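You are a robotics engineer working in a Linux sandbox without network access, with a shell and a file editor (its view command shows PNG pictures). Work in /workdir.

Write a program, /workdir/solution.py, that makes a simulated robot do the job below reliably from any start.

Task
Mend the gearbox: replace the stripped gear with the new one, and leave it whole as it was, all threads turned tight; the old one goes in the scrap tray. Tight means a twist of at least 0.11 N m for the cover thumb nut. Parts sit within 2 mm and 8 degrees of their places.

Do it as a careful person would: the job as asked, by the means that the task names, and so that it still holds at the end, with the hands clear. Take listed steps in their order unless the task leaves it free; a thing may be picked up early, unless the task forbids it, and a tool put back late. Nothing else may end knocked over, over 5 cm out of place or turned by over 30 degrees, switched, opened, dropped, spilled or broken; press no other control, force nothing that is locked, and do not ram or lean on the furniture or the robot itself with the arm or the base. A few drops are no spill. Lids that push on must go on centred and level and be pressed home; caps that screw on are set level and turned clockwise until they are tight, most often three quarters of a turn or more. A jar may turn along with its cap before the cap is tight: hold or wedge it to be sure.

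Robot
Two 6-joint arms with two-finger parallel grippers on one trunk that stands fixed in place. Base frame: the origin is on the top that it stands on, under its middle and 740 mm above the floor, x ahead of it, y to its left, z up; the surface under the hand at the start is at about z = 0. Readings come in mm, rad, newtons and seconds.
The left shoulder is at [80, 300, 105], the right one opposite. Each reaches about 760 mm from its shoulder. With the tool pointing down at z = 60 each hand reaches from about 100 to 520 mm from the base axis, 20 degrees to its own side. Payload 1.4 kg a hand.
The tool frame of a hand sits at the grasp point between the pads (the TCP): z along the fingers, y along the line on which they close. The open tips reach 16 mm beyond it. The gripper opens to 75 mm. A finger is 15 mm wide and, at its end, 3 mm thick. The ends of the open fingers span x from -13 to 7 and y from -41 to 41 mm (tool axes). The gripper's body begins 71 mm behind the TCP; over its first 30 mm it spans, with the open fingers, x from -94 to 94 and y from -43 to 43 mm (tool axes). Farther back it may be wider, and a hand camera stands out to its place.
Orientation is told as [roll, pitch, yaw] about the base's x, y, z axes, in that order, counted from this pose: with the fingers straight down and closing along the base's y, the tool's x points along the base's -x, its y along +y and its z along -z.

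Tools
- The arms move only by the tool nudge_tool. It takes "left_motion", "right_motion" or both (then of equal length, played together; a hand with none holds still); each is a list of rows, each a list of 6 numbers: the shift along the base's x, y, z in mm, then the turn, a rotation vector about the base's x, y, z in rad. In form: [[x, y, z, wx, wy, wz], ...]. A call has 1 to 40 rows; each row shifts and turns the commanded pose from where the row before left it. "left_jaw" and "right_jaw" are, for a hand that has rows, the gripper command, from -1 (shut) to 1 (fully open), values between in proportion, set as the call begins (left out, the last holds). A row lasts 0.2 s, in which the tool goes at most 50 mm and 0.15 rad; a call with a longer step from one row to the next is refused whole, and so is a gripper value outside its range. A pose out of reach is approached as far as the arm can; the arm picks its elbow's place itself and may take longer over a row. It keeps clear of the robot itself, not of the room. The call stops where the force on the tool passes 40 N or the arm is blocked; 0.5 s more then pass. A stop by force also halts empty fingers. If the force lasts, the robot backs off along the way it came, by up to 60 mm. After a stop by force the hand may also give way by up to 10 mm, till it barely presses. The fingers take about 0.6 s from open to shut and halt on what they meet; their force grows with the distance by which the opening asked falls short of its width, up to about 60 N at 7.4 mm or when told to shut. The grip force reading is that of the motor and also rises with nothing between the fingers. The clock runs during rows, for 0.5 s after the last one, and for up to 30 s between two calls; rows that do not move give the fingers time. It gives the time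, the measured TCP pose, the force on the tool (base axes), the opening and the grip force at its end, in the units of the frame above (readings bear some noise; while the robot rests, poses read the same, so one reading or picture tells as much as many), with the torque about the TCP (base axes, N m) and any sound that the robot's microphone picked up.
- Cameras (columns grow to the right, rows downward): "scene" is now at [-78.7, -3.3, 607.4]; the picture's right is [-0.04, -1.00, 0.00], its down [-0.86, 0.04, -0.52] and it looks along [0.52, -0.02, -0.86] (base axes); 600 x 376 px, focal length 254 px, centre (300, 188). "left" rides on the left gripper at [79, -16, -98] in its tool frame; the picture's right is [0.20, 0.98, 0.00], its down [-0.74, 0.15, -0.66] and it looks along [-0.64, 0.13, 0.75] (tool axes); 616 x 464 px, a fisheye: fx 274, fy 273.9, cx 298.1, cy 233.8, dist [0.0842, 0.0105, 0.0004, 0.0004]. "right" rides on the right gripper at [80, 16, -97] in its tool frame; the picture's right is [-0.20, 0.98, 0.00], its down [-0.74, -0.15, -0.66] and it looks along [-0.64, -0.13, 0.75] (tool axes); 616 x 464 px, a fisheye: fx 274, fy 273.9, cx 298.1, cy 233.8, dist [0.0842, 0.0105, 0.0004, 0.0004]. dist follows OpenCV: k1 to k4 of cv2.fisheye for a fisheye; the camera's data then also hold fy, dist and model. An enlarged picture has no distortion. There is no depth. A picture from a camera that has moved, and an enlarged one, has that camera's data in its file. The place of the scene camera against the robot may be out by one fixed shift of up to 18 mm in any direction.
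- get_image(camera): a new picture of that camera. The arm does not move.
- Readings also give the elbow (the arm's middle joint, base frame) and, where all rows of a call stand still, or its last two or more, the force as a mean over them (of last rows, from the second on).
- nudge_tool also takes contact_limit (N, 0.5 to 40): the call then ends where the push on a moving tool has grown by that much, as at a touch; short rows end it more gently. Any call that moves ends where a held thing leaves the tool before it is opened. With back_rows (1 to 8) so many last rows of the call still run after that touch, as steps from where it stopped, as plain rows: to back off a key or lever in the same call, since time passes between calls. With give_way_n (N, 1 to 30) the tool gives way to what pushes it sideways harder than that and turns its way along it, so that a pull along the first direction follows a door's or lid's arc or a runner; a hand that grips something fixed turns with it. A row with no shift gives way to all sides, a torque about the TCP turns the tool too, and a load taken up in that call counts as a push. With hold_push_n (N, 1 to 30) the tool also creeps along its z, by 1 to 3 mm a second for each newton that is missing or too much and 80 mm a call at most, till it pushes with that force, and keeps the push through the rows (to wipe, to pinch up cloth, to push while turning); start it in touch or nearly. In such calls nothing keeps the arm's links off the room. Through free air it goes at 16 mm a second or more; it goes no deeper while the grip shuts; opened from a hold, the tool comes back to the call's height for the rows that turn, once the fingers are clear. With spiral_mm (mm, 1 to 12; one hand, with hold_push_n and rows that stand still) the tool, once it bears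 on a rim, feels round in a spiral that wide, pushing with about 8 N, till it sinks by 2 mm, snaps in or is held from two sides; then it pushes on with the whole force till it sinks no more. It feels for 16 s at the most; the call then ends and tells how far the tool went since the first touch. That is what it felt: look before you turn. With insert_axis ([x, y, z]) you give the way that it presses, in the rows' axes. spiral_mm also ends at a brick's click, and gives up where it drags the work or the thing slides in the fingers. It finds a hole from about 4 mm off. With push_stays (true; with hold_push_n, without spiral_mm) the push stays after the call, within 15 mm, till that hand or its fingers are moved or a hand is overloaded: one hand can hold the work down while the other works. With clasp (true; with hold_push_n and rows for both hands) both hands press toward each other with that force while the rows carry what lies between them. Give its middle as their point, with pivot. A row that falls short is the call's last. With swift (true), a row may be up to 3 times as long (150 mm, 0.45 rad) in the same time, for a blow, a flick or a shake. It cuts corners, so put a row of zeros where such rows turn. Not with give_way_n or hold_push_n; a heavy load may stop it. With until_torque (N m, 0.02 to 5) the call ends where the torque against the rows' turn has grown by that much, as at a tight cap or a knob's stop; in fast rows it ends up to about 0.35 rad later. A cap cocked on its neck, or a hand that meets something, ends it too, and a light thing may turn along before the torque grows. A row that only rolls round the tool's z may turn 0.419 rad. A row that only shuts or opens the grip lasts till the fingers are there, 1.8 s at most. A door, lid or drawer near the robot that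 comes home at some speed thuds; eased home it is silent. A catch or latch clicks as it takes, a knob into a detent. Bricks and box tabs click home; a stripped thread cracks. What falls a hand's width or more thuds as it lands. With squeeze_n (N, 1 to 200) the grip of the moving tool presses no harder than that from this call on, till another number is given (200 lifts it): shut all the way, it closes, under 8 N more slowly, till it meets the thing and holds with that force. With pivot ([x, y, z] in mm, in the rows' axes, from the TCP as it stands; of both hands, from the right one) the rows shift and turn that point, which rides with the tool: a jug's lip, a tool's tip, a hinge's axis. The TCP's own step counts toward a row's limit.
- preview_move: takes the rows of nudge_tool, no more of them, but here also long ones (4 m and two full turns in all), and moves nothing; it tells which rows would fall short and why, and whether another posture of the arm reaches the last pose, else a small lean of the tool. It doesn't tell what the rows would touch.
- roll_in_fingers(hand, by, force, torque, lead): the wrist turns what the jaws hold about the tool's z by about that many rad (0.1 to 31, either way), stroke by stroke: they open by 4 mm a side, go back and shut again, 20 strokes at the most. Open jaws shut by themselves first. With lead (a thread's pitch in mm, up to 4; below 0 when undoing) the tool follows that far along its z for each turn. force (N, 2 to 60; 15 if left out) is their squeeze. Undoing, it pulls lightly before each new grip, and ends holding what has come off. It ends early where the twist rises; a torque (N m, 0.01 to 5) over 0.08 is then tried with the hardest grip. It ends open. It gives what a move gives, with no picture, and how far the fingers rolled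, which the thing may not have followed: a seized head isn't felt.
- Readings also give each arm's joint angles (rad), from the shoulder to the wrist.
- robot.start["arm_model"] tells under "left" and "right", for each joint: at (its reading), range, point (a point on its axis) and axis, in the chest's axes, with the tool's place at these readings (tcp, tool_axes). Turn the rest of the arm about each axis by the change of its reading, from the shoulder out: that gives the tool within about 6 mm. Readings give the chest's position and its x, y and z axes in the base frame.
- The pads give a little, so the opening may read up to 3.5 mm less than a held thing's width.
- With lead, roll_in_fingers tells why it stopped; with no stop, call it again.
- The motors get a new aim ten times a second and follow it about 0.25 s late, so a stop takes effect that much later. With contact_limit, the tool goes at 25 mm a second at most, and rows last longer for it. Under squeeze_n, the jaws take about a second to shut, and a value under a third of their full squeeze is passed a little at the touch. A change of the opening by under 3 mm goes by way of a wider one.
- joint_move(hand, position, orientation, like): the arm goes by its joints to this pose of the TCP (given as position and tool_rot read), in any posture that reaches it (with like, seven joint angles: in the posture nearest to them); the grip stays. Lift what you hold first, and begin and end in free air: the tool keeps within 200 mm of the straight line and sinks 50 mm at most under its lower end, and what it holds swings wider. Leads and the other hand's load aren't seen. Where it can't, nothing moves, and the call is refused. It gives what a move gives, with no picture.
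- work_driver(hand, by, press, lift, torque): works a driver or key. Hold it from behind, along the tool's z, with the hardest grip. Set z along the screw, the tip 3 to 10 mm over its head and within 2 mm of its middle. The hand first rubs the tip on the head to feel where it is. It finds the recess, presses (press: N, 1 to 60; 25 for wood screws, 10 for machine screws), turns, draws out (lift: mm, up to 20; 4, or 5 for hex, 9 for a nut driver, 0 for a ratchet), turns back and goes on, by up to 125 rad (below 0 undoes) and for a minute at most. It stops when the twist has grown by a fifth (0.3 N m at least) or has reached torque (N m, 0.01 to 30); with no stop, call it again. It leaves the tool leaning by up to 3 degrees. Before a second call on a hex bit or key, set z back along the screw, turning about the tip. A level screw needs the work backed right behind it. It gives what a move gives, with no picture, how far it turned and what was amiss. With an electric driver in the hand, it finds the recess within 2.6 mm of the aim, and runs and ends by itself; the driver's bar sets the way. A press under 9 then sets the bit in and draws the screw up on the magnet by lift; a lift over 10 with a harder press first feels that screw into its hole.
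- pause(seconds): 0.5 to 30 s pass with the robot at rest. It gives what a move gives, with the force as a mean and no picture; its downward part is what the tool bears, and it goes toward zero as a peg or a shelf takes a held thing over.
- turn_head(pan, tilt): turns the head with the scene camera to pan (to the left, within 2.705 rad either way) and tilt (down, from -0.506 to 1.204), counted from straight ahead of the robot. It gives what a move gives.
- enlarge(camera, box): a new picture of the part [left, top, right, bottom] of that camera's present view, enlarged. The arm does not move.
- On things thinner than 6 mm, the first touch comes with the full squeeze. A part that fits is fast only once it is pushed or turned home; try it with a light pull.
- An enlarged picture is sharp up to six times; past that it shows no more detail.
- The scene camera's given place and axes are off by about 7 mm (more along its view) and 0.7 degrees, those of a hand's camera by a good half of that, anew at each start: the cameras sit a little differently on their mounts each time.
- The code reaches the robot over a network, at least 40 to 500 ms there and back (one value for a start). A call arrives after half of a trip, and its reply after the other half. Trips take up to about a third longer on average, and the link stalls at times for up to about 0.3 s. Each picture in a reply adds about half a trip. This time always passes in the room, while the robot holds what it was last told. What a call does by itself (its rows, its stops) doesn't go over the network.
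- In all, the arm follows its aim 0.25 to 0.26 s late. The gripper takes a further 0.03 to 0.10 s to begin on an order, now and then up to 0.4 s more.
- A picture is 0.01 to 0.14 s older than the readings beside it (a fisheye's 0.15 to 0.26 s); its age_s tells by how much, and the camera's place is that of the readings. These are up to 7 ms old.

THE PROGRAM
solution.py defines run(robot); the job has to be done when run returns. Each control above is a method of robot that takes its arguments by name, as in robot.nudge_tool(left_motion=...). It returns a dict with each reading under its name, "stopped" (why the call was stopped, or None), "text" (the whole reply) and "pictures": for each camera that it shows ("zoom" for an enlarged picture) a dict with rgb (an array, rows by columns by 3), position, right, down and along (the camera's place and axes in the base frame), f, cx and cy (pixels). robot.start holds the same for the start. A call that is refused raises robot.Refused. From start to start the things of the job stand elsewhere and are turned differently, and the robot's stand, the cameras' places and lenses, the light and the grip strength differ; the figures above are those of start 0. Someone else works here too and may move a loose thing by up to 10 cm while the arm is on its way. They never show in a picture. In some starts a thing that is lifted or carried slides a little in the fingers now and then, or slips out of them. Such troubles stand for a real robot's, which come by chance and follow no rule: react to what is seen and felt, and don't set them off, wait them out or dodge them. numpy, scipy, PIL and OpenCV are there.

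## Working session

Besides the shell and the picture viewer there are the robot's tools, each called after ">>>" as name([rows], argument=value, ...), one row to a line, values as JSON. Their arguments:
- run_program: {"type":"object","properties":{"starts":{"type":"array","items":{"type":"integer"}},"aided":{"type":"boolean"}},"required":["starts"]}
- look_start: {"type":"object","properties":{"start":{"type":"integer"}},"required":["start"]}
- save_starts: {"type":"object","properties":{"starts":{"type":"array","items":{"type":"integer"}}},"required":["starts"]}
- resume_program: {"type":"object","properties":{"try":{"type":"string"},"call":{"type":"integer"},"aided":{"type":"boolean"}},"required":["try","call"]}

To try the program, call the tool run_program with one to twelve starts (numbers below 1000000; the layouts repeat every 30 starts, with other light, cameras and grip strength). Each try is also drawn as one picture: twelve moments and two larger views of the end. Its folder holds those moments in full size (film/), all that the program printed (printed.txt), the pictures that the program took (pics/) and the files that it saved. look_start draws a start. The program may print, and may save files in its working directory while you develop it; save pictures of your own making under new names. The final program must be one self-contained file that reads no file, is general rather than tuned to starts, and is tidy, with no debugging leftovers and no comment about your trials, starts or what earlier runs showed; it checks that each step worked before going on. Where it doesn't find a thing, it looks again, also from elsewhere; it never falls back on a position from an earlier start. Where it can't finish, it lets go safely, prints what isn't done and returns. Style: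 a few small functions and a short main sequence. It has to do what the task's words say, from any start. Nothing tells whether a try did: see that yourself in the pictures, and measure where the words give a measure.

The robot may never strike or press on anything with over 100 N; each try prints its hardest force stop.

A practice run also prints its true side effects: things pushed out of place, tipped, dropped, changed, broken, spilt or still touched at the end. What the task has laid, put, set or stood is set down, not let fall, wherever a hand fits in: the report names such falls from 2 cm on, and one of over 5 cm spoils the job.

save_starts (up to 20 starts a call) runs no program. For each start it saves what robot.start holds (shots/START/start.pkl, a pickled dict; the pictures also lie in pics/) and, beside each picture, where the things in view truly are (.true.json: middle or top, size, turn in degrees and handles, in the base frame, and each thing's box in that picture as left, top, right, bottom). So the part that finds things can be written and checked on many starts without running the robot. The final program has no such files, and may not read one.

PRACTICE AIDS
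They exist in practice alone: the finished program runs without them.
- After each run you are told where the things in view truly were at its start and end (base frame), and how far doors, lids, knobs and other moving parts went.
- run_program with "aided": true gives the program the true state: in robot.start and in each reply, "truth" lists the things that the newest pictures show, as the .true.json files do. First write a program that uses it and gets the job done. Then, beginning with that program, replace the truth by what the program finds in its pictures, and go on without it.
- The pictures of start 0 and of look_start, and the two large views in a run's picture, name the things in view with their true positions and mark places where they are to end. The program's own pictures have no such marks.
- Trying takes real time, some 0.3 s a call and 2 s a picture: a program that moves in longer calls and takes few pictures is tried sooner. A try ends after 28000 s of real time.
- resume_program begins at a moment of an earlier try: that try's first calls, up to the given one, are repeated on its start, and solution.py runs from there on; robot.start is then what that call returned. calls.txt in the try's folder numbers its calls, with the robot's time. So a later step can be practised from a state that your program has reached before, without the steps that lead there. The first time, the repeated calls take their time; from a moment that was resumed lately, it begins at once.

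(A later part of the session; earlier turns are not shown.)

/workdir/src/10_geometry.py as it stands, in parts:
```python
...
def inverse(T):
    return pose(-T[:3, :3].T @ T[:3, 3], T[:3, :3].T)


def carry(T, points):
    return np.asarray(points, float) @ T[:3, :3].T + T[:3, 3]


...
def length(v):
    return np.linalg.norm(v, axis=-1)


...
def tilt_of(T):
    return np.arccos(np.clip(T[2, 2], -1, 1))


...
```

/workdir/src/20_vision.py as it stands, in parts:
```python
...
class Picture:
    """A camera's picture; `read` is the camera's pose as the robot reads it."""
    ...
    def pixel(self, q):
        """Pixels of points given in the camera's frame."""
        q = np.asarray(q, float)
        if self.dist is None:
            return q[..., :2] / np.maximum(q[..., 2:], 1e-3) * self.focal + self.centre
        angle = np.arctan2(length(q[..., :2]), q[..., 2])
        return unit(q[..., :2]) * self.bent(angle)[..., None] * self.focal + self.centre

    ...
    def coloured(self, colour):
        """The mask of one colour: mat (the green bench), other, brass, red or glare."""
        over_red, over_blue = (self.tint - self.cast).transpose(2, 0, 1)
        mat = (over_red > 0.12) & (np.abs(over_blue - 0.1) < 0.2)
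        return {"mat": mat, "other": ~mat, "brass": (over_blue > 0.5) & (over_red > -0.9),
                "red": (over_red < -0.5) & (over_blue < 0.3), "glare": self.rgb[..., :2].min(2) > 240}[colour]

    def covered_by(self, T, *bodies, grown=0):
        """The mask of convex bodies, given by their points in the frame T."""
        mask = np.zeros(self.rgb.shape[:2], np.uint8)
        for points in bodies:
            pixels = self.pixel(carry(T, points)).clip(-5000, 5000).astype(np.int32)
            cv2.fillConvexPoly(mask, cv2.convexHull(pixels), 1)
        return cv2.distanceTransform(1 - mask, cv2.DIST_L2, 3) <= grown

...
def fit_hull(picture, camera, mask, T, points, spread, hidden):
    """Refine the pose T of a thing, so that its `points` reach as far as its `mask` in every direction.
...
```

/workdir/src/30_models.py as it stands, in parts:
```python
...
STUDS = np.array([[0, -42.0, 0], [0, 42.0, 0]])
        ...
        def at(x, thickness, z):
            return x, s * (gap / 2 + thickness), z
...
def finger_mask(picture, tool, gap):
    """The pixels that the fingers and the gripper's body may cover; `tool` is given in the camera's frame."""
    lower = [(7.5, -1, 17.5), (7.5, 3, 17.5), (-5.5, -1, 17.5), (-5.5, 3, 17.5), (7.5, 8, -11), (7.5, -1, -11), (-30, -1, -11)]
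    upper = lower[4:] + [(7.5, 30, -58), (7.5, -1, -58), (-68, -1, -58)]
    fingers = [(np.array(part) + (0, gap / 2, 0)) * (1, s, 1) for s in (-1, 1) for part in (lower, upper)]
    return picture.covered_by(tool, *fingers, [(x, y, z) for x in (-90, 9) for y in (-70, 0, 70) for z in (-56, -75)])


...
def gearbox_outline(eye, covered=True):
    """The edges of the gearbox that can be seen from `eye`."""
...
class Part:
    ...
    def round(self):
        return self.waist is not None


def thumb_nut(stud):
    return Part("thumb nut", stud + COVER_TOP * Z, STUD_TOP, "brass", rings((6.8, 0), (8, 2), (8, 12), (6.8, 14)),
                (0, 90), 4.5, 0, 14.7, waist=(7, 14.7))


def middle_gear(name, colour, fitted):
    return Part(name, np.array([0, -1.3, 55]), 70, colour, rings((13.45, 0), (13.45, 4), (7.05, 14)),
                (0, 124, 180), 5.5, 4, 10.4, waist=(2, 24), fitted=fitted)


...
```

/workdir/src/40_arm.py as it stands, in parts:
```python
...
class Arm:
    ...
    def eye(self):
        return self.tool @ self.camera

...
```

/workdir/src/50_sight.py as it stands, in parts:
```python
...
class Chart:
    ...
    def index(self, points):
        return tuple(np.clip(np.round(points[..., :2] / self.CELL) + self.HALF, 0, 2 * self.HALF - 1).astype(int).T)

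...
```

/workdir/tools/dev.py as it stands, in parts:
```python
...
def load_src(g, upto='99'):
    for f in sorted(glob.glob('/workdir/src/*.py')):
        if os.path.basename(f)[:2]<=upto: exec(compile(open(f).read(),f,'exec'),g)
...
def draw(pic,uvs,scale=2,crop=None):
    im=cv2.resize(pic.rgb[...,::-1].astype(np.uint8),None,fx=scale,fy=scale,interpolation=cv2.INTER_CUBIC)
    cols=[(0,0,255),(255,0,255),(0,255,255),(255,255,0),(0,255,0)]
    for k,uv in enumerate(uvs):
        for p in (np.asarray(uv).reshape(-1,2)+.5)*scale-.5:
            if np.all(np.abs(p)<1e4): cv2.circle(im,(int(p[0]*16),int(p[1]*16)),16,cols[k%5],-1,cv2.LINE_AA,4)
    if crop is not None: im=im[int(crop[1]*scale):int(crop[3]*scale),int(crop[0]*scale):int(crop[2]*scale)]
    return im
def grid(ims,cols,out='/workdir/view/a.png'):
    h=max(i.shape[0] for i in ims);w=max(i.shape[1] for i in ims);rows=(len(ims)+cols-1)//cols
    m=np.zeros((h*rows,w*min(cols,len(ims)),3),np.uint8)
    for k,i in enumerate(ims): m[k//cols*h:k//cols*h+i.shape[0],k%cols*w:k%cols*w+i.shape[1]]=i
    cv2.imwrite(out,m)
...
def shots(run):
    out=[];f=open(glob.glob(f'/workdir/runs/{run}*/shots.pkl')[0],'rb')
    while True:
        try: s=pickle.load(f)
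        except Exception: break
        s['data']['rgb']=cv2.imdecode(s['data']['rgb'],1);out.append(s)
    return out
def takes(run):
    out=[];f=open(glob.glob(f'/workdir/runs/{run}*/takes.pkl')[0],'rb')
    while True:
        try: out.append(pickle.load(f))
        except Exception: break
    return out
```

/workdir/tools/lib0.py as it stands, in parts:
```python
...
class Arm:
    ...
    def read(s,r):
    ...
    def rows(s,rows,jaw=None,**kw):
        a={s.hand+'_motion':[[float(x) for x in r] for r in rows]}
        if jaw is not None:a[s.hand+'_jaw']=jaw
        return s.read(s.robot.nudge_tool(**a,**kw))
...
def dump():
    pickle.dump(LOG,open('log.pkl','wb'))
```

```bash
cd /workdir && cat > /tmp/t2.py <<'E'
import sys;sys.path.insert(0,'/workdir/tools')
from dev import *
import zlib
for t in takes('034_start20'):
    if 436<=t['call']<=484: print(t['call'],np.degrees(t['q']).round(1),'goal4',np.degrees(t['goal'][3]).round(1),'lead',np.degrees(t['wanted'][3]).round(2),t['tool'][:3,3].round(1),np.degrees(np.arccos(-t['tool'][2,2])).round(1))
f='runs/034_start20';c=sorted(glob.glob(f+'/cp*.pkl'),key=lambda s:int(s.split('cp')[-1][:-4]))
n,d,*_=pickle.loads(zlib.decompress(open(c[-1],'rb').read()));print(d['bench'][:3,3].round(),np.degrees(d['offsets']).round(1),c[-3:])
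E
python3 /tmp/t2.py
```

```text
436 [ 46.9  19.   86.5  74.8  88.6 -90.9] goal4 75.0 lead 0.49 [ -0.3  44.6 107.9] 0.2
437 [ 46.9  19.   86.6  74.8  88.6 -90.9] goal4 75.0 lead 0.74 [ -0.4  44.4 107.9] 0.2
438 [ 46.8  18.9  86.6  74.9  88.6 -90.9] goal4 75.0 lead 0.97 [ -0.5  43.6 107.8] 0.2
440 [ 46.9  19.   86.5  75.   88.6 -90.8] goal4 75.0 lead 0.96 [ -0.8  44.7 107.7] 0.2
442 [ 47.   19.7  85.7  75.8  88.7 -90.8] goal4 75.0 lead 0.88 [ -0.9  45.2 107.3] 0.7
444 [32.4 18.3 87.7 73.2 88.5 94.3] goal4 73.9 lead -0.64 [  2.4  43.1 108.1] 1.5
445 [32.5 18.3 85.1 75.9 88.3 94.4] goal4 75.7 lead 0.64 [  1.7  43.7 119.6] 1.5
446 [ 46.9  20.2  85.4  76.   89.5 -89.4] goal4 76.3 lead -0.64 [  1.   42.1 106.8] 1.2
447 [ 47.   19.3  85.6  75.7  88.6 -90. ] goal4 76.0 lead -0.38 [ -0.6  44.7 110.3] 0.2
448 [ 47.   19.3  85.6  77.   88.1 -90. ] goal4 75.9 lead 0.47 [ -5.7  42.1 110.3] 1.5
449 [ 47.   19.8  85.5  76.6  88.3 -89.5] goal4 75.9 lead -0.11 [ -4.1  43.1 107.8] 1.4
451 [ 47.1  19.7  85.7  76.4  88.4 -89.4] goal4 75.6 lead -0.55 [ -4.8  42.6 107.1] 1.6
452 [ 47.   19.7  85.7  76.4  88.4 -89.5] goal4 75.6 lead -0.87 [ -4.5  42.4 107. ] 1.6
453 [ 47.2  19.8  85.6  76.4  88.5 -89.3] goal4 75.6 lead -1.1 [ -4.7  42.9 107. ] 1.6
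455 [ 47.3  19.8  85.7  76.3  88.9 -89.1] goal4 75.4 lead -1.28 [ -4.6  42.6 107.2] 1.6
456 [ 47.5  19.7  85.8  76.1  89.2 -88.8] goal4 75.4 lead -1.4 [ -4.8  43.  107.2] 1.5
457 [ 47.3  19.8  85.7  76.1  89.2 -89. ] goal4 75.4 lead -1.4 [ -3.8  42.6 107.1] 1.5
459 [ 47.3  20.4  85.4  74.5  89.7 -89.6] goal4 76.1 lead -1.71 [  2.   48.2 104.7] 0.8
461 [31.6 24.2 80.5 78.3 89.3 93.5] goal4 72.9 lead -0.7 [ 13.   42.6 103.5] 2.7
462 [31.4 29.1 68.5 87.3 89.1 93. ] goal4 80.8 lead 0.7 [ 21.9  47.7 125.5] 4.6
463 [31.4 29.  68.7 87.1 89.1 93. ] goal4 75.3 lead -0.7 [ 22.1  47.6 125.5] 4.5
464 [31.4 29.5 68.6 87.7 88.9 93. ] goal4 91.8 lead 0.52 [ 20.3  47.5 122.7] 5.5
465 [31.3 29.6 70.3 87.8 88.2 93. ] goal4 91.8 lead 0.52 [ 14.   44.8 116. ] 7.4
466 [31.3 29.6 71.3 87.7 88.2 92.9] goal4 91.8 lead 0.52 [ 10.6  42.9 112. ] 8.4
468 [31.3 29.5 72.7 87.6 87.6 92.9] goal4 89.7 lead 0.52 [  7.   42.4 107.1] 9.5
469 [31.2 29.4 72.9 87.5 87.3 92.9] goal4 89.7 lead 0.52 [  6.6  42.4 107.1] 9.6
470 [31.1 29.  73.7 86.9 87.  92.9] goal4 89.7 lead 0.52 [  5.8  42.6 106.5] 9.4
472 [31.  28.4 74.6 86.2 86.5 93. ] goal4 87.9 lead 0.52 [  6.1  42.6 107.1] 8.9
473 [31.  27.7 75.8 85.3 86.4 93.2] goal4 87.9 lead 0.52 [  5.3  42.8 106.6] 8.4
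474 [31.  27.3 76.4 84.8 86.2 93.2] goal4 87.9 lead 0.52 [  5.   42.7 106.5] 8.2
476 [30.6 28.1 75.7 85.5 85.4 93.3] goal4 84.8 lead 0.0 [  5.9  42.5 106.2] 9.3
479 [33.1 19.4 87.9 73.7 87.6 95.1] goal4 73.5 lead -0.7 [ -2.3  48.5 102.6] 1.5
480 [33.2 20.6 86.2 75.5 87.6 95.6] goal4 76.2 lead 0.7 [ -2.9  49.2 102.9] 2.2
481 [33.4 21.4 85.7 77.1 87.5 95.8] goal4 75.5 lead 0.7 [ -7.7  47.9 100.4] 3.9
482 [33.4 24.5 80.5 82.6 87.6 96.2] goal4 83.5 lead 0.7 [ -7.3  47.9 105.6] 7.0
483 [33.2 24.3 80.3 83.  87.5 95.9] goal4 77.3 lead -0.7 [ -7.5  46.6 107.6] 7.1
484 [32.8 17.5 84.1 81.1 89.3 94.5] goal4 77.3 lead -0.52 [-12.   34.6 129.5] 2.0
[ 334. -112.   -1.] [-0.2 -0.5  0.5  0.   0.5 -2.7] ['runs/034_start20/cp302.pkl', 'runs/034_start20/cp412.pkl', 'runs/034_start20/cp595.pkl']
```

```bash
cd /workdir && cat > tools/tk.py <<'E'
import sys;sys.path.insert(0,'/workdir/tools')
from dev import *
run,lo,hi=sys.argv[1],int(sys.argv[2]),int(sys.argv[3]);rows=[]
for t in takes(run):
    if lo<=t['call']<=hi: rows.append((t['call'],0,f"[{t['call']}] p {t['tool'][:3,3].round(1)} tilt {np.degrees(np.arccos(-t['tool'][2,2])).round(1)} miss {np.degrees(t['goal']-t['q']).round(1)} lead {np.degrees(t['wanted']).round(1)} F {t['F'].round(0)}"))
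for l in open(glob.glob(f'/workdir/runs/{run}*/notes.txt')[0]):
    if l[0]=='[' and l[1].isdigit():
        c=int(l[1:l.index(']')])
        if lo<=c<=hi: rows.append((c,1,'      '+l.rstrip()[:150]))
for r in sorted(rows,key=lambda r:r[:2]): print(r[2])
E
python3 tools/tk.py 034_start15 196 236
```

```text
[196] p [  85.3 -111.7  125.9] tilt 0.8 miss [ 0.  -0.7  0.3 -0.4  0.1 -0.3] lead [-0.1 -0.3  0.6 -0.4 -0.1 -0.2] F [6. 2. 2.]
      [198] identify new gear [60.43 87.42 -2.03] 2.0 0.17 [0.9  1.13 1.17] TRUE [60 85  7]t0
[199] p [ 59.5 -42.2 131.4] tilt 0.5 miss [-0.1  0.7 -0.3  0.1  0.1  0.1] lead [ 0.1 -0.2  0.7 -0.5  0.1  0.2] F [2. 1. 2.]
      [201] identify new gear [60.04 87.51 -1.44] 1.0 0.16 [0.47 0.84 0.84] TRUE [60 85  7]t0
      [201] grip 0.1 [135.   0.] [ 0.33 28.06]
[202] p [58.  88.3 50.8] tilt 0.3 miss [-0.1 -0.2 -0.2  0.1  0.1 -0.3] lead [ 0.1  0.3  0.7 -0.5 -0.1 -0.1] F [3. 3. 1.]
      [203] hover new gear [59.   86.74  0.94] by [-1.04 -0.77  2.38 -0.04  0.23 -0.06] 0.23 TRUE [60 85  7]t0
[204] p [56.8 85.7 39.2] tilt 0.5 miss [ 0.1 -0.2 -0.7  0.4  0.2 -0.1] lead [ 0.1  0.4  0.7 -0.4 -0.1  0.2] F [ 2.  1. -1.]
[205] p [60.2 89.9 44.2] tilt 0.5 miss [-0.  -0.1  1.  -0.4  0.1 -0. ] lead [ 0.1 -0.3 -0.5 -0.3  0.1 -0.2] F [-4. -6. -3.]
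[206] p [59.7 89.7 43.1] tilt 0.8 miss [-0.   0.3  0.2  0.3  0.   0.1] lead [ 0.1 -0.4  0.1 -0.6  0.1 -0.2] F [8. 9. 1.]
[207] p [58.5 87.9 28.5] tilt 0.6 miss [ 0.   0.7 -0.2  0.1  0.1  0.2] lead [ 0.1  0.3  0.2 -0.4  0.1 -0.2] F [1. 1. 0.]
[208] p [56.7 85.4 28.6] tilt 0.2 miss [ 0.1  0.5 -0.3 -0.4  0.1  0.2] lead [ 0.1  0.4 -0.2  0.4  0.1 -0.2] F [-3. -3. -1.]
[209] p [58.9 86.7 28.3] tilt 0.3 miss [ 0.1  0.5  0.  -0.3  0.   0.3] lead [ 0.1  0.4  0.2 -0.4  0.1 -0.2] F [2. 3. 1.]
      [209] touch True 6.9 [2.3 2.8 0.8]
[210] p [58.2 82.1 29. ] tilt 0.5 miss [-0.   0.2 -0.5 -0.2  0.   0.1] lead [-0.1 -0.4 -0.2  0.4  0.1 -0.2] F [ 0.  1. -2.]
[211] p [59.1 82.9 32. ] tilt 0.3 miss [ 0.   0.3  0.1 -0.6  0.   0. ] lead [-0.1 -0.4  0.   0.5  0.1 -0.2] F [ 1.  2. -1.]
      [211] closed 10.3 10.4
[212] p [58.3 81.8 53.9] tilt 1.1 miss [ 0.  -0.6  0.2 -0.4  0.   0.1] lead [-0.1 -0.4 -0.3  0.3  0.1 -0.2] F [-1.  1. -2.]
[213] p [  0.4   0.5 121.1] tilt 0.4 miss [-0.2  0.1  0.8 -0.6 -0.3 -0.1] lead [-0.1 -0.5  0.3 -0.3  0.2  0.2] F [3. 3. 1.]
      [214] look 0.74 [-0.49  0.02 -0.46  0.11  0.1   0.05]
      [215] gauge [ 3.38  0.25 24.37] by [ 2.43  0.25  0.26  0.02 -0.23 -0.  ] 0.52 at [-0.17 -2.84 96.23] TRUE [ 0  1 97]t1
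[216] p [  0.7   2.8 103.4] tilt 0.3 miss [-0.1  0.1  0.3 -0.1 -0.1 -0.1] lead [ 0.1  0.5  0.3 -0.3  0.1  0.2] F [0. 0. 1.]
      [217] look 0.75 [ 0.86 -1.29  0.83  0.06 -0.12 -0.16]
      [218] gauge [ 3.27  0.23 24.63] by [-0.11 -0.02  0.26  0.02 -0.2  -0.  ] 0.46 at [ 1.54 -1.76 79.56] TRUE [ 2  2 80]t1
[219] p [ 1.1  1.6 99.6] tilt 0.5 miss [ 0.1  0.4 -0.   0.1 -0.2  0. ] lead [ 0.1  0.6  0.3 -0.3  0.1  0.2] F [1. 1. 3.]
      [220] look 0.73 [ 0.38  0.14  0.09  0.04  0.06 -0.09]
[221] p [ 1.   1.8 99.3] tilt 0.2 miss [ 0.   0.5 -0.   0.1 -0.1  0. ] lead [ 0.2  0.8  0.3  0.2 -0.1  0.2] F [ 1. -0.  4.]
[222] p [ 1.   1.7 98.9] tilt 0.3 miss [-0.   0.5 -0.1  0.1 -0.3 -0. ] lead [ 0.2  1.3  0.2  0.4 -0.2  0.2] F [-2. -3.  4.]
[223] p [ 0.9  1.8 98.6] tilt 0.4 miss [-0.   0.2  0.2 -0.1 -0.2  0.1] lead [ 0.1  1.5  0.2  0.4 -0.4  0.2] F [-3. -3.  5.]
      [224] look 0.7 [ 0.57  0.18  0.83 -0.09 -0.36 -0.  ]
[225] p [ 1.6  2.8 99.4] tilt 0.6 miss [-0.1  0.2  0.4 -0.1 -0.3 -0.1] lead [ 0.1  1.5  0.4  0.3 -0.5  0.3] F [-2. -2.  7.]
[226] p [ 2.1  3.1 98.9] tilt 0.6 miss [ 0.   0.1  0.1 -0.  -0.3  0. ] lead [ 0.   1.5  0.6 -0.2 -0.6  0.2] F [-3. -1.  7.]
[227] p [ 1.7  3.7 98.5] tilt 0.6 miss [-0.1 -0.  -0.1  0.1 -0.3 -0. ] lead [ 0.1  1.3  0.5 -0.3 -0.7  0.2] F [-4. -4.  7.]
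      [228] look 0.74 [-0.15 -0.85  0.6  -0.1   0.06 -0.02]
[229] p [ 1.9  2.3 99.1] tilt 0.8 miss [ 0.1  0.2  0.3 -0.1 -0.1  0. ] lead [ 0.   1.2  0.4  0.2 -0.8  0.2] F [-3. -2.  8.]
[230] p [ 2.4  2.7 98.9] tilt 1.0 miss [ 0.  -0.2  0.5 -0.5  0.   0. ] lead [ 0.1  1.3  0.6 -0.2 -0.7  0.2] F [-4. -2.  8.]
[231] p [ 2.3  2.9 99.7] tilt 0.8 miss [-0.1  0.1 -0.2 -0.3 -0.1 -0.1] lead [ 0.2 -0.6  0.9 -0.6 -0.6  0.2] F [0. 1. 7.]
      [232] look 0.73 [-0.54  0.42 -0.85 -0.11  0.04  0.22]
      [232] aim [0. 0. 0.] at [1.47 0.99 4.33] -50.38
[233] p [ 2.5  8.4 92.6] tilt 1.1 miss [-0.3  0.7  0.4  0.5  0.6  0.1] lead [ 0.1  0.8  0.6 -0.7 -0.6  0.1] F [-2. -0. 10.]
      [233] dip [ 1.98  6.07 -1.94] [-2.2 -0.1 10.3]
      [234] look 0.72 [-0.38  1.13  0.9   0.13 -0.15  0.07]
      [234] landed [ 1.68  7.26 -1.05] -49.97 TRUE [ 2  6 73]t42
[235] p [ 1.8  9.5 94.6] tilt 0.4 miss [-0.1  0.1 -0.4  0.4 -0.1 -0.1] lead [-0.2 -0.8  1.  -0.2 -0.1  0.2] F [4. 4. 8.]
[236] p [ 1.   7.8 94.7] tilt 0.7 miss [-0.   0.3 -0.4  1.3  1.  -0. ] lead [-0.3 -0.7  0.6  0.3  0.3  0.1] F [-1.  1.  6.]
```

```bash
cd /workdir && cat > /tmp/t3.py <<'E'
import sys;sys.path.insert(0,'/workdir/tools')
from dev import *
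import re
R=[]
for d in sorted(glob.glob('runs/03[34]_start*')):
    T={t['call']:t for t in takes(d[5:]+'/../'+d[5:])}
    for l in open(d+'/notes.txt'):
        w=l.split()
        if len(w)>2 and (w[1]=='touch' or w[1]=='set'):
            c=int(w[0][1:-1]);k=c;seq=[]
            while k in T and not T[k]['free'] and len(seq)<12: seq.append(T[k]);k-=1
            if k in T: seq.append(T[k])
            seq=seq[::-1]
            h=float(w[3]) if w[1]=='touch' else float(re.findall(r'\[([^\]]*)\]',l)[1].split()[2])
            R.append((w[1],h,d[5:],c,np.array([s['tool'][2,3]-seq[-1]['tool'][2,3] for s in seq]).round(1),np.array([s['F'][2] for s in seq]).round(1)))
for kind in('touch','set'):
    S=sorted([r for r in R if r[0]==kind],key=lambda r:r[1])
    print(kind,len(S),np.percentile([r[1] for r in S],[0,5,25,50,75,95,100]),'Fz',np.percentile([r[5][-1] for r in S],[0,5,25,50,75,95,100]))
    for r in S[:3]+S[len(S)//2:len(S)//2+3]+S[-9:]: print(*r[1:])
E
python3 /tmp/t3.py
```

```text
touch 123 [-4.16 -1.34 -0.22  0.47  1.35  3.19  8.05] Fz [0.8  3.01 4.4  5.5  6.55 8.09 9.7 ]
-4.16 033_start10 265 [7.6 6.6 4.4 2.5 0.2 0.3 0. ] [2.  2.1 2.6 2.3 1.8 4.2 4. ]
-2.58 033_start0 271 [7.4 5.9 3.8 1.8 0.3 0.1 0. ] [1.2 1.6 1.8 3.2 1.9 3.4 3.7]
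-2.52 033_start1 242 [5.9 3.9 1.5 0.2 0.1 0. ] [2.9 1.2 1.6 2.3 4.6 4.9]
0.47 034_start8 411 [3.2 1.4 0.  0.  0. ] [1.8 2.8 2.4 3.4 6.3]
0.48 033_start0 340 [2.2 0.3 0.1 0. ] [1.3 2.  5.  4.1]
0.48 034_start15 498 [2.5 0.2 0.1 0. ] [2.1 2.2 3.8 5.5]
3.08 034_start14 304 [0.2 0.1 0. ] [2.8 5.1 9.4]
3.18 033_start7 286 [0.2 0.1 0. ] [4.  6.6 6.6]
3.19 034_start13 264 [ 0.2 -0.   0. ] [3.3 4.3 5.1]
3.38 034_start20 282 [1.5 0.1 0.  0. ] [2.2 3.1 4.  6.6]
3.44 034_start18 271 [0.6 0.1 0. ] [2.2 4.6 7.7]
3.48 034_start19 286 [1.3 0.2 0. ] [2.  2.6 3.6]
3.59 034_start17 320 [0.2 0.1 0. ] [4.8 6.1 8.4]
6.9 034_start15 209 [0.1 0.3 0. ] [ 0.3 -0.7  0.8]
8.05 033_start10 195 [-0.4  0.8  0. ] [ 1.8 -1.   2.4]
set 135 [-2.94 -1.91 -0.92 -0.44  0.36  4.94 13.94] Fz [ 1.5   3.97  5.1   5.8   6.8   8.3  11.8 ]
-2.94 034_start23 76 [10.7  7.6  5.2  1.9  0.3 -0.   0. ] [2.2 1.8 1.1 2.2 3.6 7.2 7.2]
-2.52 033_start26 148 [9.7 5.6 3.7 1.3 0.2 0. ] [1.4 1.7 0.9 3.  4.8 5.3]
-2.48 033_start4 133 [10.   7.8  6.1  3.1  0.7 -0.1  0. ] [1.8 1.8 0.8 0.6 2.1 4.3 4.5]
-0.44 034_start13 123 [7.6 4.6 2.7 0.9 0.1 0. ] [1.2 0.8 1.9 1.1 4.6 5.8]
-0.42 033_start16 69 [7.3 4.3 3.  0.6 0.1 0. ] [2.7 2.7 0.8 2.6 5.7 7.2]
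-0.42 034_start23 140 [6.1 3.5 0.8 0.1 0. ] [1.3 3.4 1.7 5.4 5.5]
4.83 034_start22 177 [6.5 3.5 0.4 0.3 0. ] [2.  1.7 3.4 3.7 6.8]
4.93 033_start17 180 [7.1 5.8 3.7 0.8 0.2 0. ] [1.3 2.1 2.5 1.8 2.9 4.2]
4.97 034_start17 182 [ 5.5  2.2  0.4 -0.1  0. ] [1.4 0.5 2.2 1.7 6.8]
5.81 034_start23 191 [7.  2.3 1.3 0.1 0. ] [1.6 1.1 2.  3.8 5.5]
7.45 033_start5 186 [1.7 1.7 0. ] [1.8 1.3 1.5]
11.86 034_start17 252 [6.8 4.4 1.6 0.2 0. ] [2.2 3.3 2.2 2.8 5.4]
12.89 034_start17 230 [5.6 1.9 0.4 0.2 0. ] [1.1 0.2 1.7 3.6 4.6]
12.96 033_start17 206 [5.7 3.5 0.7 0.3 0. ] [0.4 1.9 1.7 3.2 4.7]
13.94 034_start17 210 [8.1 3.6 1.2 0.4 0.3 0. ] [0.8 1.8 1.1 3.2 3.3 5.4]
```

```bash
cd /workdir && python3 tools/tk.py 034_start20 414 446 | cut -c1-175
```

```text
      [414] hover thumb nut [ -80.42 -105.62   -1.39] by [ 0.52 -2.07 -0.64  0.29  0.06  0.43] 0.06 TRUE [ -81 -104    7]t0 [  0 -42  87]t0
[415] p [ -80.4 -105.9   37.3] tilt 0.4 miss [ 0.2 -0.2  0.2 -0.4  0.   0.4] lead [-0.2  0.3  0.6 -0.3 -0.  -0.2] F [-2.  2.  2.]
[416] p [ -80.4 -104.1   34.1] tilt 0.2 miss [-0.2 -0.1  0.1  0.  -0.2 -0.1] lead [ 0.2  0.2  0.7 -0.5 -0.1  0.1] F [ 0. -1.  2.]
[417] p [ -79.8 -103.8   18.5] tilt 0.1 miss [-0.1 -0.2  0.2 -0.1 -0.1 -0.2] lead [ 0.1  0.3  0.6 -0.3 -0.   0.2] F [ 2. -0.  3.]
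[418] p [ -80.6 -104.3   15.8] tilt 0.1 miss [-0.1 -0.1 -0.1  0.2 -0.1 -0.2] lead [ 0.1  0.3  0.6 -0.3 -0.   0.2] F [ 1. -0.  5.]
[419] p [ -80.6 -104.3   15.8] tilt 0.1 miss [-0.1  0.2  0.2 -0.3 -0.1 -0.2] lead [ 0.1  0.3  0.6 -0.3 -0.   0.2] F [ 1. -0.  5.]
[420] p [ -80.6 -104.2   15.7] tilt 0.1 miss [-0.1  0.4  0.5 -0.8 -0.1 -0.2] lead [ 0.1  0.3  0.6 -0.3 -0.   0.2] F [ 2. -1.  7.]
      [420] touch True 0.61 [ 2.  -0.6  7.1]
[421] p [ -80.8 -105.3   18.2] tilt 0.4 miss [ 0.1 -0.4 -0.1  0.2  0.1  0. ] lead [-0.  -0.3 -0.6  0.3 -0.  -0. ] F [ 0.  0. -1.]
[422] p [ -80.1 -104.3   19.2] tilt 0.1 miss [-0.1 -0.2 -0.   0.3 -0.1 -0.2] lead [-0.1 -0.1 -0.6  0.2 -0.1 -0.1] F [-1. -1. -1.]
      [422] closed 15.1 14.7
[423] p [ -80.1 -103.9   42.8] tilt 0.2 miss [-0.   0.  -0.3  0.5  0.1  0.1] lead [ 0.  -0.5 -0.6  0.4  0.1  0.2] F [-0. -0. -3.]
[424] p [ -0.7  42.4 116.3] tilt 0.7 miss [ 0.2  0.6 -0.   0.1  0.2 -0.1] lead [ 0.1 -0.2  0.7 -0.5 -0.1 -0.1] F [1. 0. 2.]
      [425] look 0.49 [ 0.53 -0.25  0.94  0.05  0.04 -0.19]
      [426] gauge [ 1.59  0.   19.99] by [0. 0. 0. 0. 0. 0.] 0.97 at [ 1.11 41.36 97.3 ] TRUE [  1  42 103]t1 [  0 -42  87]t0
[427] p [ -1.2  42.8 113.5] tilt 0.3 miss [ 0.1  0.2 -0.2  0.2  0.2  0.1] lead [ 0.1  0.5  0.7 -0.5  0.  -0.2] F [0. 0. 2.]
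      [428] look 0.49 [-0.1   0.34  0.18 -0.02  0.04  0.  ]
      [429] gauge [ 2.13  1.01 19.89] by [ 0.54  1.01 -0.11  0.01  0.41 -0.  ] 0.74 at [-0.31 41.07 93.75] TRUE [ -1  43 100]t0 [  0 -42  87]t0
[430] p [ -1.3  43.8 108.7] tilt 0.3 miss [-0.1 -0.1  0.1 -0.2 -0.1 -0. ] lead [-0.1  0.5  0.7 -0.5 -0.2 -0.2] F [-1. -1.  0.]
      [431] look 0.48 [ 0.02 -0.14  0.08  0.01 -0.04 -0.03]
[432] p [ -1.2  43.6 108.7] tilt 0.4 miss [ 0.  -0.1  0.1 -0.3 -0.   0. ] lead [-0.1  0.4  0.7 -0.5 -0.3 -0.2] F [0. 0. 1.]
[433] p [ -0.   44.5 107.8] tilt 0.2 miss [ 0.   0.  -0.3  0.4  0.   0. ] lead [-0.1  0.3  0.8 -0.7 -0.3 -0.2] F [-2. -1.  1.]
[434] p [ -0.6  44.4 107.8] tilt 0.2 miss [-0.1 -0.   0.   0.2 -0.   0.1] lead [-0.1  0.4  0.6  0.3 -0.2 -0.1] F [-3. -4. -1.]
      [435] look 0.47 [ 0.27  0.37 -0.06  0.11 -0.11  0.03]
[436] p [ -0.3  44.6 107.9] tilt 0.2 miss [ 0.   0.   0.   0.2 -0.   0. ] lead [-0.1  0.3  0.6  0.5 -0.2 -0.1] F [-0. -1.  0.]
[437] p [ -0.4  44.4 107.9] tilt 0.2 miss [ 0.   0.  -0.1  0.2 -0.   0. ] lead [-0.1  0.3  0.6  0.7 -0.2 -0. ] F [ 0. -0.  0.]
[438] p [ -0.5  43.6 107.8] tilt 0.2 miss [ 0.1  0.  -0.1  0.1 -0.  -0. ] lead [-0.1  0.4  0.6  1.  -0.2 -0. ] F [-1. -0.  1.]
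      [439] look 0.48 [-0.11  0.94  0.02  0.03 -0.04  0.13]
[440] p [ -0.8  44.7 107.7] tilt 0.2 miss [-0.  -0.1  0.1  0.  -0.  -0. ] lead [-0.   0.4  0.5  1.  -0.2 -0.1] F [-1. -2.  0.]
      [441] look 0.47 [ 0.13 -0.13  0.09  0.06 -0.1   0.  ]
      [441] aim [0. 0. 0.] at [0.32 0.46 1.88] 140.56
[442] p [ -0.9  45.2 107.3] tilt 0.7 miss [-0.1  0.8  0.8 -0.8 -0.1 -0. ] lead [-0.1  0.5  0.6  0.9 -0.2 -0.1] F [-3. -3.  4.]
      [442] dip [-0.11  0.89  1.46] [-3.1 -3.3  3.8]
      [443] look 0.46 [ 0.42 -0.52  0.33  0.04  0.01 -0.13]
      [443] landed [0.3  0.39 1.79] 140.56 TRUE [ 0 44 94]t1 [  0 -42  87]t0
[444] p [  2.4  43.1 108.1] tilt 1.5 miss [-0.1  0.4  0.4  0.7  0.4  0.7] lead [-0.1 -0.5  0.7 -0.6  0.2  0.2] F [4. 4. 4.]
[445] p [  1.7  43.7 119.6] tilt 1.5 miss [-0.1 -0.   0.1 -0.2  0.2 -0.1] lead [ 0.1 -0.5 -0.7  0.6 -0.2  0.1] F [-1. -1. -3.]
      [445] pull [-0.67  0.61 11.49] [-1.2 -0.6 -2.7]
[446] p [  1.   42.1 106.8] tilt 1.2 miss [ 0.2 -1.2 -0.1  0.3 -0.6 -0.9] lead [ 0.1 -0.5  0.7 -0.6  0.2 -0.2] F [ 5.  4. -1.]
```

```bash
cd /workdir && cat > /tmp/v.py <<'E'
import sys;sys.path.insert(0,'/workdir/tools')
from dev import *
def note(*a):pass
load_src(globals())
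S={s['call']:s for s in shots('034_start20')};ims=[]
nut=thumb_nut(STUDS[1])
for c in (426,429,443):
    s=S[c];p=Picture(s['data']);Picture.cast=s['cast'];eye=s['tool']@s['camera']
    rows=gearbox_outline(eye[:3,3]);uv=[p.pixel(carry(inverse(eye),rows[:,:3])),p.pixel(carry(inverse(s['camera'])@s['load'][1],nut.hull))]
    ims.append(draw(p,uv if c==443 else uv[1:],1))
    if c==429:
        m=p.coloured('brass');ims.append((np.dstack([m*255,m*255,finger_mask(p,inverse(s['camera']),s['gap'])*255])).astype(np.uint8))
grid(ims,2);print([i.shape for i in ims],Picture.cast)
E
python3 /tmp/v.py
```

```text
[(616, 616, 3), (616, 616, 3), (616, 616, 3), (616, 616, 3)] [ 0.05 -0.09]
```

View /workdir/view/a.png

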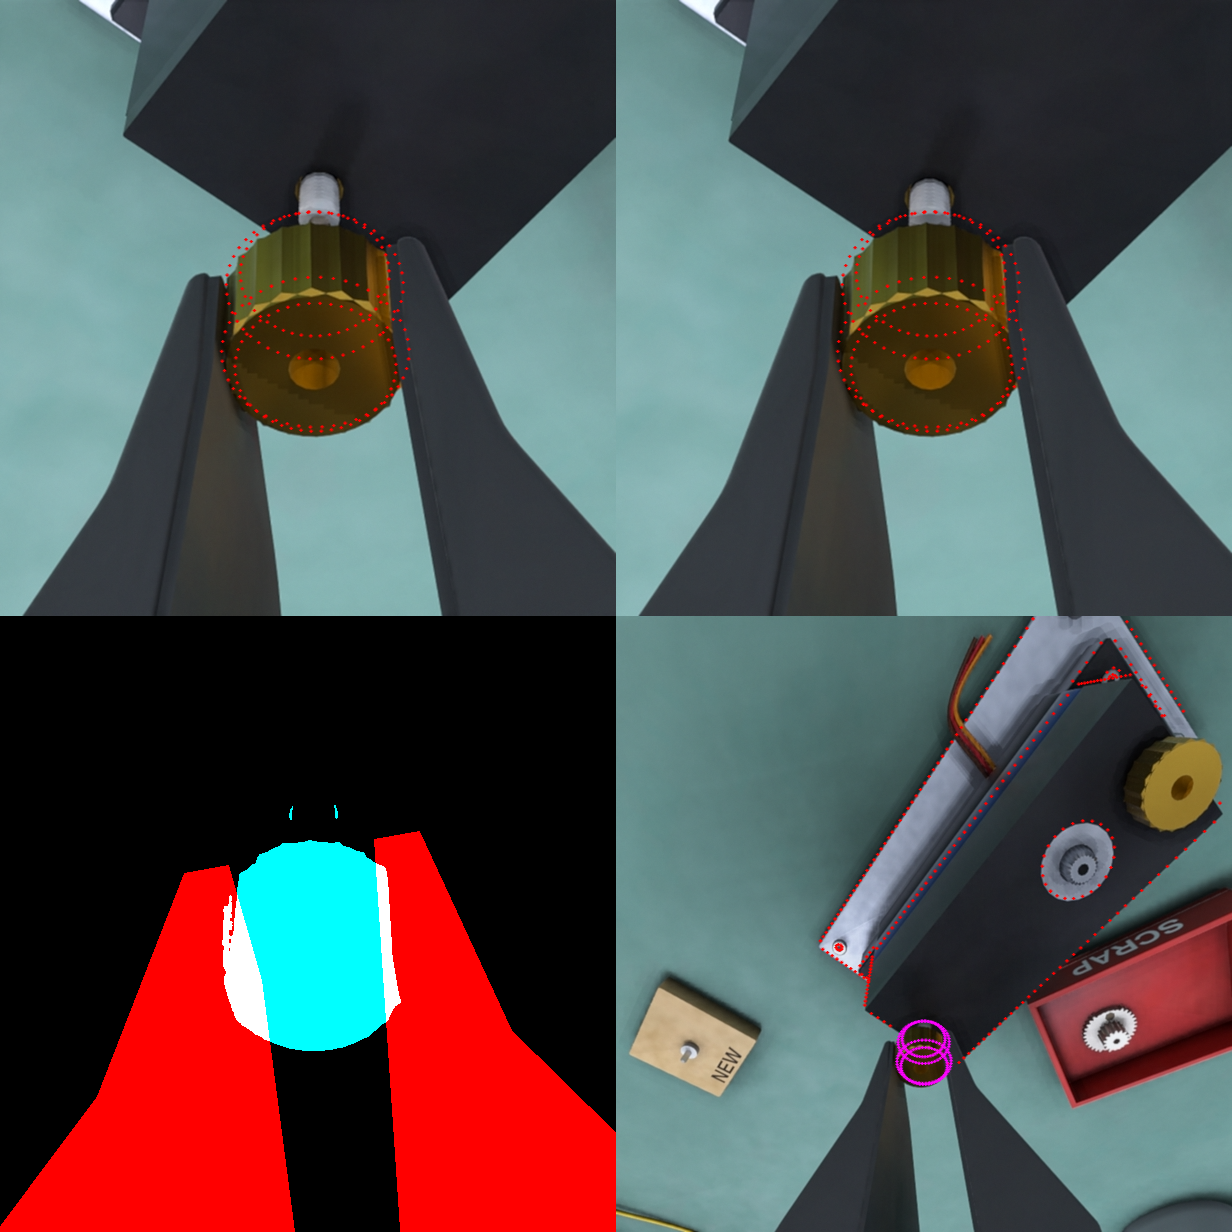

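```bash
cd /workdir && cat > /tmp/t4.py <<'E'
import glob,re,numpy as np
np.set_printoptions(precision=2,suppress=True,linewidth=200)
n=0
for d in sorted(glob.glob('/workdir/runs/03[034]_start*')):
    name='?';prev=None
    for l in open(d+'/notes.txt'):
        w=l.split()
        if len(w)>2 and w[1]=='hover': name=w[2]
        if len(w)>2 and w[1]=='gauge':
            B=re.findall(r'\[([^\]]*)\]',l);held,by,at=[np.array(B[i].split(),float) for i in(1,2,3)]
            q=float(l.split('] ')[3].split()[0]) if 1 else 0
            T=[(np.array(a.split(),float),int(t)) for a,t in re.findall(r'\[([^\]\[]*)\]t(\d+)',l)]
            n+=1
            if not T: continue
            p,t=min(T,key=lambda x:np.linalg.norm(x[0]-at));h={'new':7,'thumb':7,'output':13.6,'cover':16.7}.get(name,0)
            err=at+(0,0,h)-p-(0,0,.5)
            bad=(q>0.35 if name in('new','thumb') else q<0.7)
            if bad or abs(err[2])>2.2 or t>3 or np.abs(by[:3]).max()>3: print(d[-11:],w[0],name,'q',q,'by',by[:3],'err',err,'tilt',t)
print(n)
E
python3 /tmp/t4.py
```

```text
030_start11 [398] thumb q 0.94 by [0. 0. 0.] err [-0.75  2.12 -1.95] tilt 0
030_start11 [401] thumb q 0.36 by [ 0.29 -0.33 -0.12] err [-0.84  1.88 -2.11] tilt 0
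030_start11 [488] thumb q 1.26 by [0. 0. 0.] err [-1.58  1.64 -0.87] tilt 1
030_start11 [491] thumb q 0.51 by [ 0.71 -0.07 -0.06] err [-0.84  1.07 -1.48] tilt 0
/030_start2 [224] output q 0.96 by [ 1.09 -0.53 -0.01] err [ 0.9  -2.35  2.52] tilt 1
/030_start2 [350] thumb q 1.18 by [0. 0. 0.] err [-0.77  0.73 -0.99] tilt 1
/030_start2 [353] thumb q 0.62 by [-0.24 -0.11 -0.09] err [-1.15  0.53 -1.89] tilt 0
/030_start6 [297] new q 0.23 by [0.94 0.09 0.26] err [-0.14 -1.61  2.26] tilt 1
/033_start0 [219] new q 0.37 by [ 0.02  0.01 -0.2 ] err [ 0.17 -0.19 -0.21] tilt 0
/033_start0 [346] thumb q 1.24 by [0. 0. 0.] err [-0.35 -0.08 -0.6 ] tilt 2
/033_start0 [349] thumb q 1.19 by [0. 0. 0.] err [ 0.58  0.78 -0.79] tilt 2
/033_start1 [309] thumb q 0.8 by [0. 0. 0.] err [-0.47  1.31 -0.64] tilt 1
/033_start1 [312] thumb q 0.63 by [ 0.57 -0.12 -0.12] err [ 0.08  1.51 -0.92] tilt 1
/033_start1 [402] thumb q 1.35 by [0. 0. 0.] err [ 0.05  1.26 -1.4 ] tilt 1
/033_start1 [405] thumb q 1.14 by [0. 0. 0.] err [-0.24  0.87 -1.29] tilt 1
033_start10 [222] new q 0.36 by [ 0.05  0.02 -0.17] err [-0.22 -0.35 -0.81] tilt 1
033_start10 [340] thumb q 0.52 by [ 0.37 -0.06 -0.02] err [-0.63  0.73 -1.03] tilt 1
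033_start10 [343] thumb q 0.71 by [ 0.08  0.08 -0.06] err [-0.52  0.32 -1.02] tilt 0
033_start10 [424] thumb q 1.74 by [0. 0. 0.] err [-1.06  1.22 -1.42] tilt 1
033_start16 [202] new q 0.25 by [-1.03 -0.05  0.09] err [ 0.23 -1.51  1.13] tilt 12
033_start16 [205] new q 0.23 by [-0.04  0.01 -0.04] err [ 0.09 -0.6   0.51] tilt 12
033_start16 [296] thumb q 1.78 by [0. 0. 0.] err [ 0.44  0.39 -0.25] tilt 0
033_start16 [299] thumb q 1.17 by [0. 0. 0.] err [-0.31  0.28 -0.97] tilt 0
033_start16 [377] thumb q 0.8 by [-0.09 -0.07 -0.02] err [-0.45  0.31 -0.35] tilt 0
033_start26 [330] thumb q 1.06 by [0. 0. 0.] err [-0.09  0.63 -0.62] tilt 0
033_start26 [333] thumb q 0.8 by [0. 0. 0.] err [-0.13  0.47 -1.11] tilt 0
033_start26 [412] thumb q 1.7 by [0. 0. 0.] err [-0.65  0.72 -1.15] tilt 0
033_start26 [415] thumb q 0.88 by [0. 0. 0.] err [-1.27  0.88 -0.62] tilt 0
033_start27 [222] new q 0.38 by [-0.02  0.01 -0.17] err [-0.15 -0.41 -0.54] tilt 1
033_start27 [355] thumb q 1.0 by [0. 0. 0.] err [-1.56  0.67 -1.16] tilt 0
033_start28 [318] thumb q 0.63 by [ 2.31  0.4  -0.  ] err [ 0.27 -0.78  1.28] tilt 2
033_start28 [321] thumb q 0.44 by [-0.03 -0.   -0.01] err [ 0.01 -1.03  1.14] tilt 2
/033_start4 [475] thumb q 0.63 by [-0.04  0.26 -0.09] err [-0.15  0.09 -0.47] tilt 1
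/033_start5 [289] cover q 0.77 by [-1.58  0.01  3.14] err [-0.13  0.86 -0.82] tilt 3
/033_start5 [326] thumb q 1.13 by [0. 0. 0.] err [-0.3   0.23 -1.61] tilt 1
/033_start5 [329] thumb q 0.07 by [-1.25 -0.34 -0.07] err [-1.04  1.49 -2.33] tilt 1
/033_start5 [432] thumb q 1.87 by [0. 0. 0.] err [-0.67  0.   -1.2 ] tilt 1
/033_start7 [226] new q 0.67 by [ 0.    0.02 -0.14] err [ 0.05  0.23 -0.15] tilt 1
/033_start7 [324] thumb q 0.68 by [ 0.49  0.05 -0.06] err [0.04 0.4  0.24] tilt 1
/033_start7 [327] thumb q 0.42 by [-0.1  -0.18 -0.  ] err [-0.18  1.14 -0.05] tilt 1
034_start13 [305] thumb q 1.52 by [0. 0. 0.] err [-1.22  0.22 -1.11] tilt 1
034_start13 [308] thumb q 0.57 by [ 0.14 -0.01 -0.05] err [-0.6   0.72 -1.45] tilt 1
034_start13 [435] thumb q 2.17 by [0. 0. 0.] err [-0.39 -0.35 -0.55] tilt 1
034_start14 [208] new q 0.38 by [-0.12 -0.    0.08] err [-0.61 -0.5   1.27] tilt 1
034_start14 [310] cover q 0.86 by [-2.39  0.16  3.15] err [ 0.11  0.25 -0.84] tilt 2
034_start14 [450] thumb q 0.61 by [ 0.91  0.13 -0.04] err [-0.74 -0.21 -0.41] tilt 0
034_start14 [453] thumb q 0.59 by [ 0.08  0.1  -0.04] err [-1.14  0.17 -0.26] tilt 0
034_start15 [215] new q 0.52 by [2.43 0.25 0.26] err [-0.17 -3.84  5.73] tilt 1
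034_start15 [218] new q 0.46 by [-0.11 -0.02  0.26] err [-0.46 -3.76  6.06] tilt 1
034_start15 [504] thumb q 0.91 by [0. 0. 0.] err [-0.98  0.28 -2.12] tilt 1
034_start15 [676] thumb q 1.1 by [0. 0. 0.] err [-1.04 -0.16 -0.98] tilt 0
034_start15 [679] thumb q 1.36 by [0. 0. 0.] err [-1.14 -0.24 -0.98] tilt 1
034_start17 [503] thumb q 1.19 by [0. 0. 0.] err [-0.92  0.16  0.35] tilt 1
034_start17 [506] thumb q 0.82 by [0. 0. 0.] err [-1.04  0.06  0.03] tilt 1
034_start18 [311] thumb q 0.51 by [-0.15 -0.37 -0.04] err [-1.16  1.52 -0.08] tilt 1
034_start18 [314] thumb q 0.4 by [-0.01  0.06 -0.05] err [-0.88  1.54 -1.42] tilt 1
034_start19 [324] thumb q 1.23 by [0. 0. 0.] err [-1.29  1.43 -2.06] tilt 0
034_start19 [327] thumb q 0.18 by [ 0.66 -0.31 -0.05] err [-1.63  1.02 -2.37] tilt 0
034_start19 [556] thumb q 0.87 by [0. 0. 0.] err [-0.53  1.5   1.95] tilt 1
034_start19 [559] thumb q 0.59 by [ 0.36 -0.16 -0.05] err [-1.37  0.36 -0.94] tilt 1
/034_start2 [298] thumb q 1.28 by [0. 0. 0.] err [-0.31  0.47 -0.84] tilt 0
/034_start2 [301] thumb q 0.45 by [ 0.17  0.06 -0.11] err [-0.34  0.2  -0.76] tilt 0
/034_start2 [412] thumb q 0.68 by [ 0.18  0.19 -0.05] err [-0.28  0.12 -0.94] tilt 0
034_start20 [320] thumb q 0.38 by [ 0.22  0.08 -0.11] err [-0.76 -0.41 -0.96] tilt 1
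034_start20 [426] thumb q 0.97 by [0. 0. 0.] err [ 0.11 -0.64  0.8 ] tilt 1
034_start20 [429] thumb q 0.74 by [ 0.54  1.01 -0.11] err [ 0.69 -1.93  0.25] tilt 0
034_start22 [313] thumb q 1.37 by [0. 0. 0.] err [-0.7   0.55 -1.78] tilt 0
034_start22 [316] thumb q 0.99 by [0. 0. 0.] err [-0.31  0.2  -1.77] tilt 0
034_start23 [255] output q 0.96 by [ 3.14 -0.27 -0.01] err [-0.29  0.46 -0.98] tilt 0
034_start23 [321] thumb q 1.25 by [0. 0. 0.] err [-1.07  0.3  -1.2 ] tilt 0
034_start23 [324] thumb q 0.72 by [-0.63 -0.3  -0.11] err [-0.73  1.22 -1.65] tilt 1
/034_start5 [237] new q 0.31 by [2.18 0.18 0.32] err [-0.61 -1.67  2.24] tilt 0
/034_start5 [240] new q 0.35 by [-0.22 -0.02  0.11] err [-0.04 -1.48  2.47] tilt 1
/034_start5 [373] thumb q 0.38 by [3.22 1.1  0.07] err [ 0.11 -2.48  3.44] tilt 1
/034_start5 [376] thumb q 0.31 by [-0.63 -0.62  0.15] err [ 0.22 -1.66  2.66] tilt 1
/034_start5 [484] thumb q 1.08 by [0. 0. 0.] err [-1.12  0.43 -0.14] tilt 1
/034_start5 [487] thumb q 0.76 by [ 0.41 -0.31 -0.08] err [-0.53  0.78 -1.28] tilt 1
/034_start8 [312] thumb q 0.8 by [0. 0. 0.] err [-0.71  0.42 -0.76] tilt 1
/034_start8 [315] thumb q 0.93 by [0. 0. 0.] err [-0.38  0.33 -0.56] tilt 0
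/034_start8 [417] thumb q 1.4 by [0. 0. 0.] err [-1.18  0.79 -0.72] tilt 1
268
```

```bash
cd /workdir && cat > /tmp/g.py <<'E'
import sys;sys.path.insert(0,'/workdir/tools')
from dev import *
import re
def note(*a):pass
load_src(globals())
def largest(mask):
    n,lab,st,_=cv2.connectedComponentsWithStats(mask.astype(np.uint8));return lab==1+st[1:,4].argmax() if n>1 else mask
out=[]
for d in sorted(glob.glob('runs/03[34]_start*')):
    calls=[int(l.split()[0][1:-1]) for l in open(d+'/notes.txt') if ' gauge ' in l]
    S={s['call']:s for s in shots(d[5:]+'/../'+d[5:])};last=None
    for c in calls:
        s=S[c]
        if s['load'][0] not in('thumb nut','new gear'): continue
        first=last is None or c-last>5;last=c
        if not first: continue
        part=thumb_nut(STUDS[0]) if s['load'][0]=='thumb nut' else middle_gear('new gear','brass',False)
        p=Picture(s['data']);Picture.cast=s['cast'];held=s['load'][1];cam=s['camera']
        hidden=finger_mask(p,inverse(cam),s['gap']);near=p.covered_by(inverse(cam)@held,part.hull,grown=p.focal[0]/30)
        mask=largest(binary_opening(p.coloured('brass')&near&~hidden,np.ones((3,3))))
        nm='cover thumb nut' if s['load'][0]=='thumb nut' else 'new gear'
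        T=[(np.array(t['centre'])-s['G'],t['tilt']) for t in s['truth'] if t['name']==nm];r=[]
        for sp in[(3,1,0.3,0.005,0.02,0.001),(3,1,4,0.005,0.02,0.001),(3,1,4,0.005,0.25,0.001)]:
            h,mis=fit_hull(p,cam,mask,held,part.hull,sp,hidden);at=carry(s['tool']@h,7*Z);t=min(T,key=lambda x:length(x[0]-at))
            r.append(np.r_[mis,(h-held)[2,3],at[2]-t[0][2],np.degrees(tilt_of(s['tool']@h)),t[1]])
        out.append((d[5:],c,s['load'][0],np.array(r)))
pickle.dump(out,open('/tmp/g.pkl','wb'))
for nm in('thumb nut','new gear'):
    A=np.array([o[3] for o in out if o[2]==nm]);print(nm,len(A));print('mean',A.mean(0));print('sd',A.std(0));print('max misfit',np.sort(A[:,0,0])[-6:])
    for o in out:
        if o[2]==nm and (o[3][0,0]>0.33 or abs(o[3][0,2])>2 or o[3][0,4]>3): print(o[0],o[1],*o[3])
E
python3 /tmp/g.py
```

```text
thumb nut 40
mean [[ 0.12  0.05 -0.11  0.65  0.68]
 [ 0.09  0.53 -0.6   0.51  0.68]
 [ 0.08  0.04 -0.12  2.94  0.68]]
sd [[0.08 0.08 1.   0.28 0.57]
 [0.07 1.05 0.88 0.24 0.57]
 [0.07 0.78 1.07 2.25 0.57]]
max misfit [0.2  0.21 0.23 0.26 0.31 0.46]
034_start14 450 [0.46 0.02 0.03 0.25 0.  ] [ 0.45 -0.45  0.5   0.19  0.  ] [ 0.44 -1.51  1.55  3.83  0.  ]
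034_start19 556 [0.15 0.13 2.33 1.28 1.  ] [0.11 1.3  1.16 0.9  1.  ] [ 0.1  -0.36  2.76  7.15  1.  ]
034_start5 373 [0.31 0.17 3.85 0.82 1.  ] [0.1  3.58 0.45 0.39 1.  ] [0.1  1.78 2.18 7.64 1.  ]
new gear 24
mean [[ 0.16  0.03  0.68  0.68  1.  ]
 [ 0.13  0.44  0.27  0.71  1.  ]
 [ 0.09 -0.04  0.72  5.18  1.  ]]
sd [[0.09 0.11 1.39 0.28 2.35]
 [0.02 1.38 0.53 0.29 2.35]
 [0.02 1.48 0.47 1.85 2.35]]
max misfit [0.14 0.19 0.21 0.25 0.31 0.52]
033_start16 202 [ 0.25  0.09  1.63  0.38 12.  ] [ 0.23  1.11  0.62  0.46 12.  ] [ 0.08  0.61  0.97 11.18 12.  ]
034_start15 215 [0.52 0.26 6.23 0.67 1.  ] [0.14 5.46 1.04 0.75 1.  ] [0.14 5.81 0.67 4.55 1.  ]
034_start5 237 [0.31 0.32 2.74 0.5  0.  ] [0.15 2.96 0.09 0.83 0.  ] [0.06 2.15 0.89 3.2  0.  ]
```

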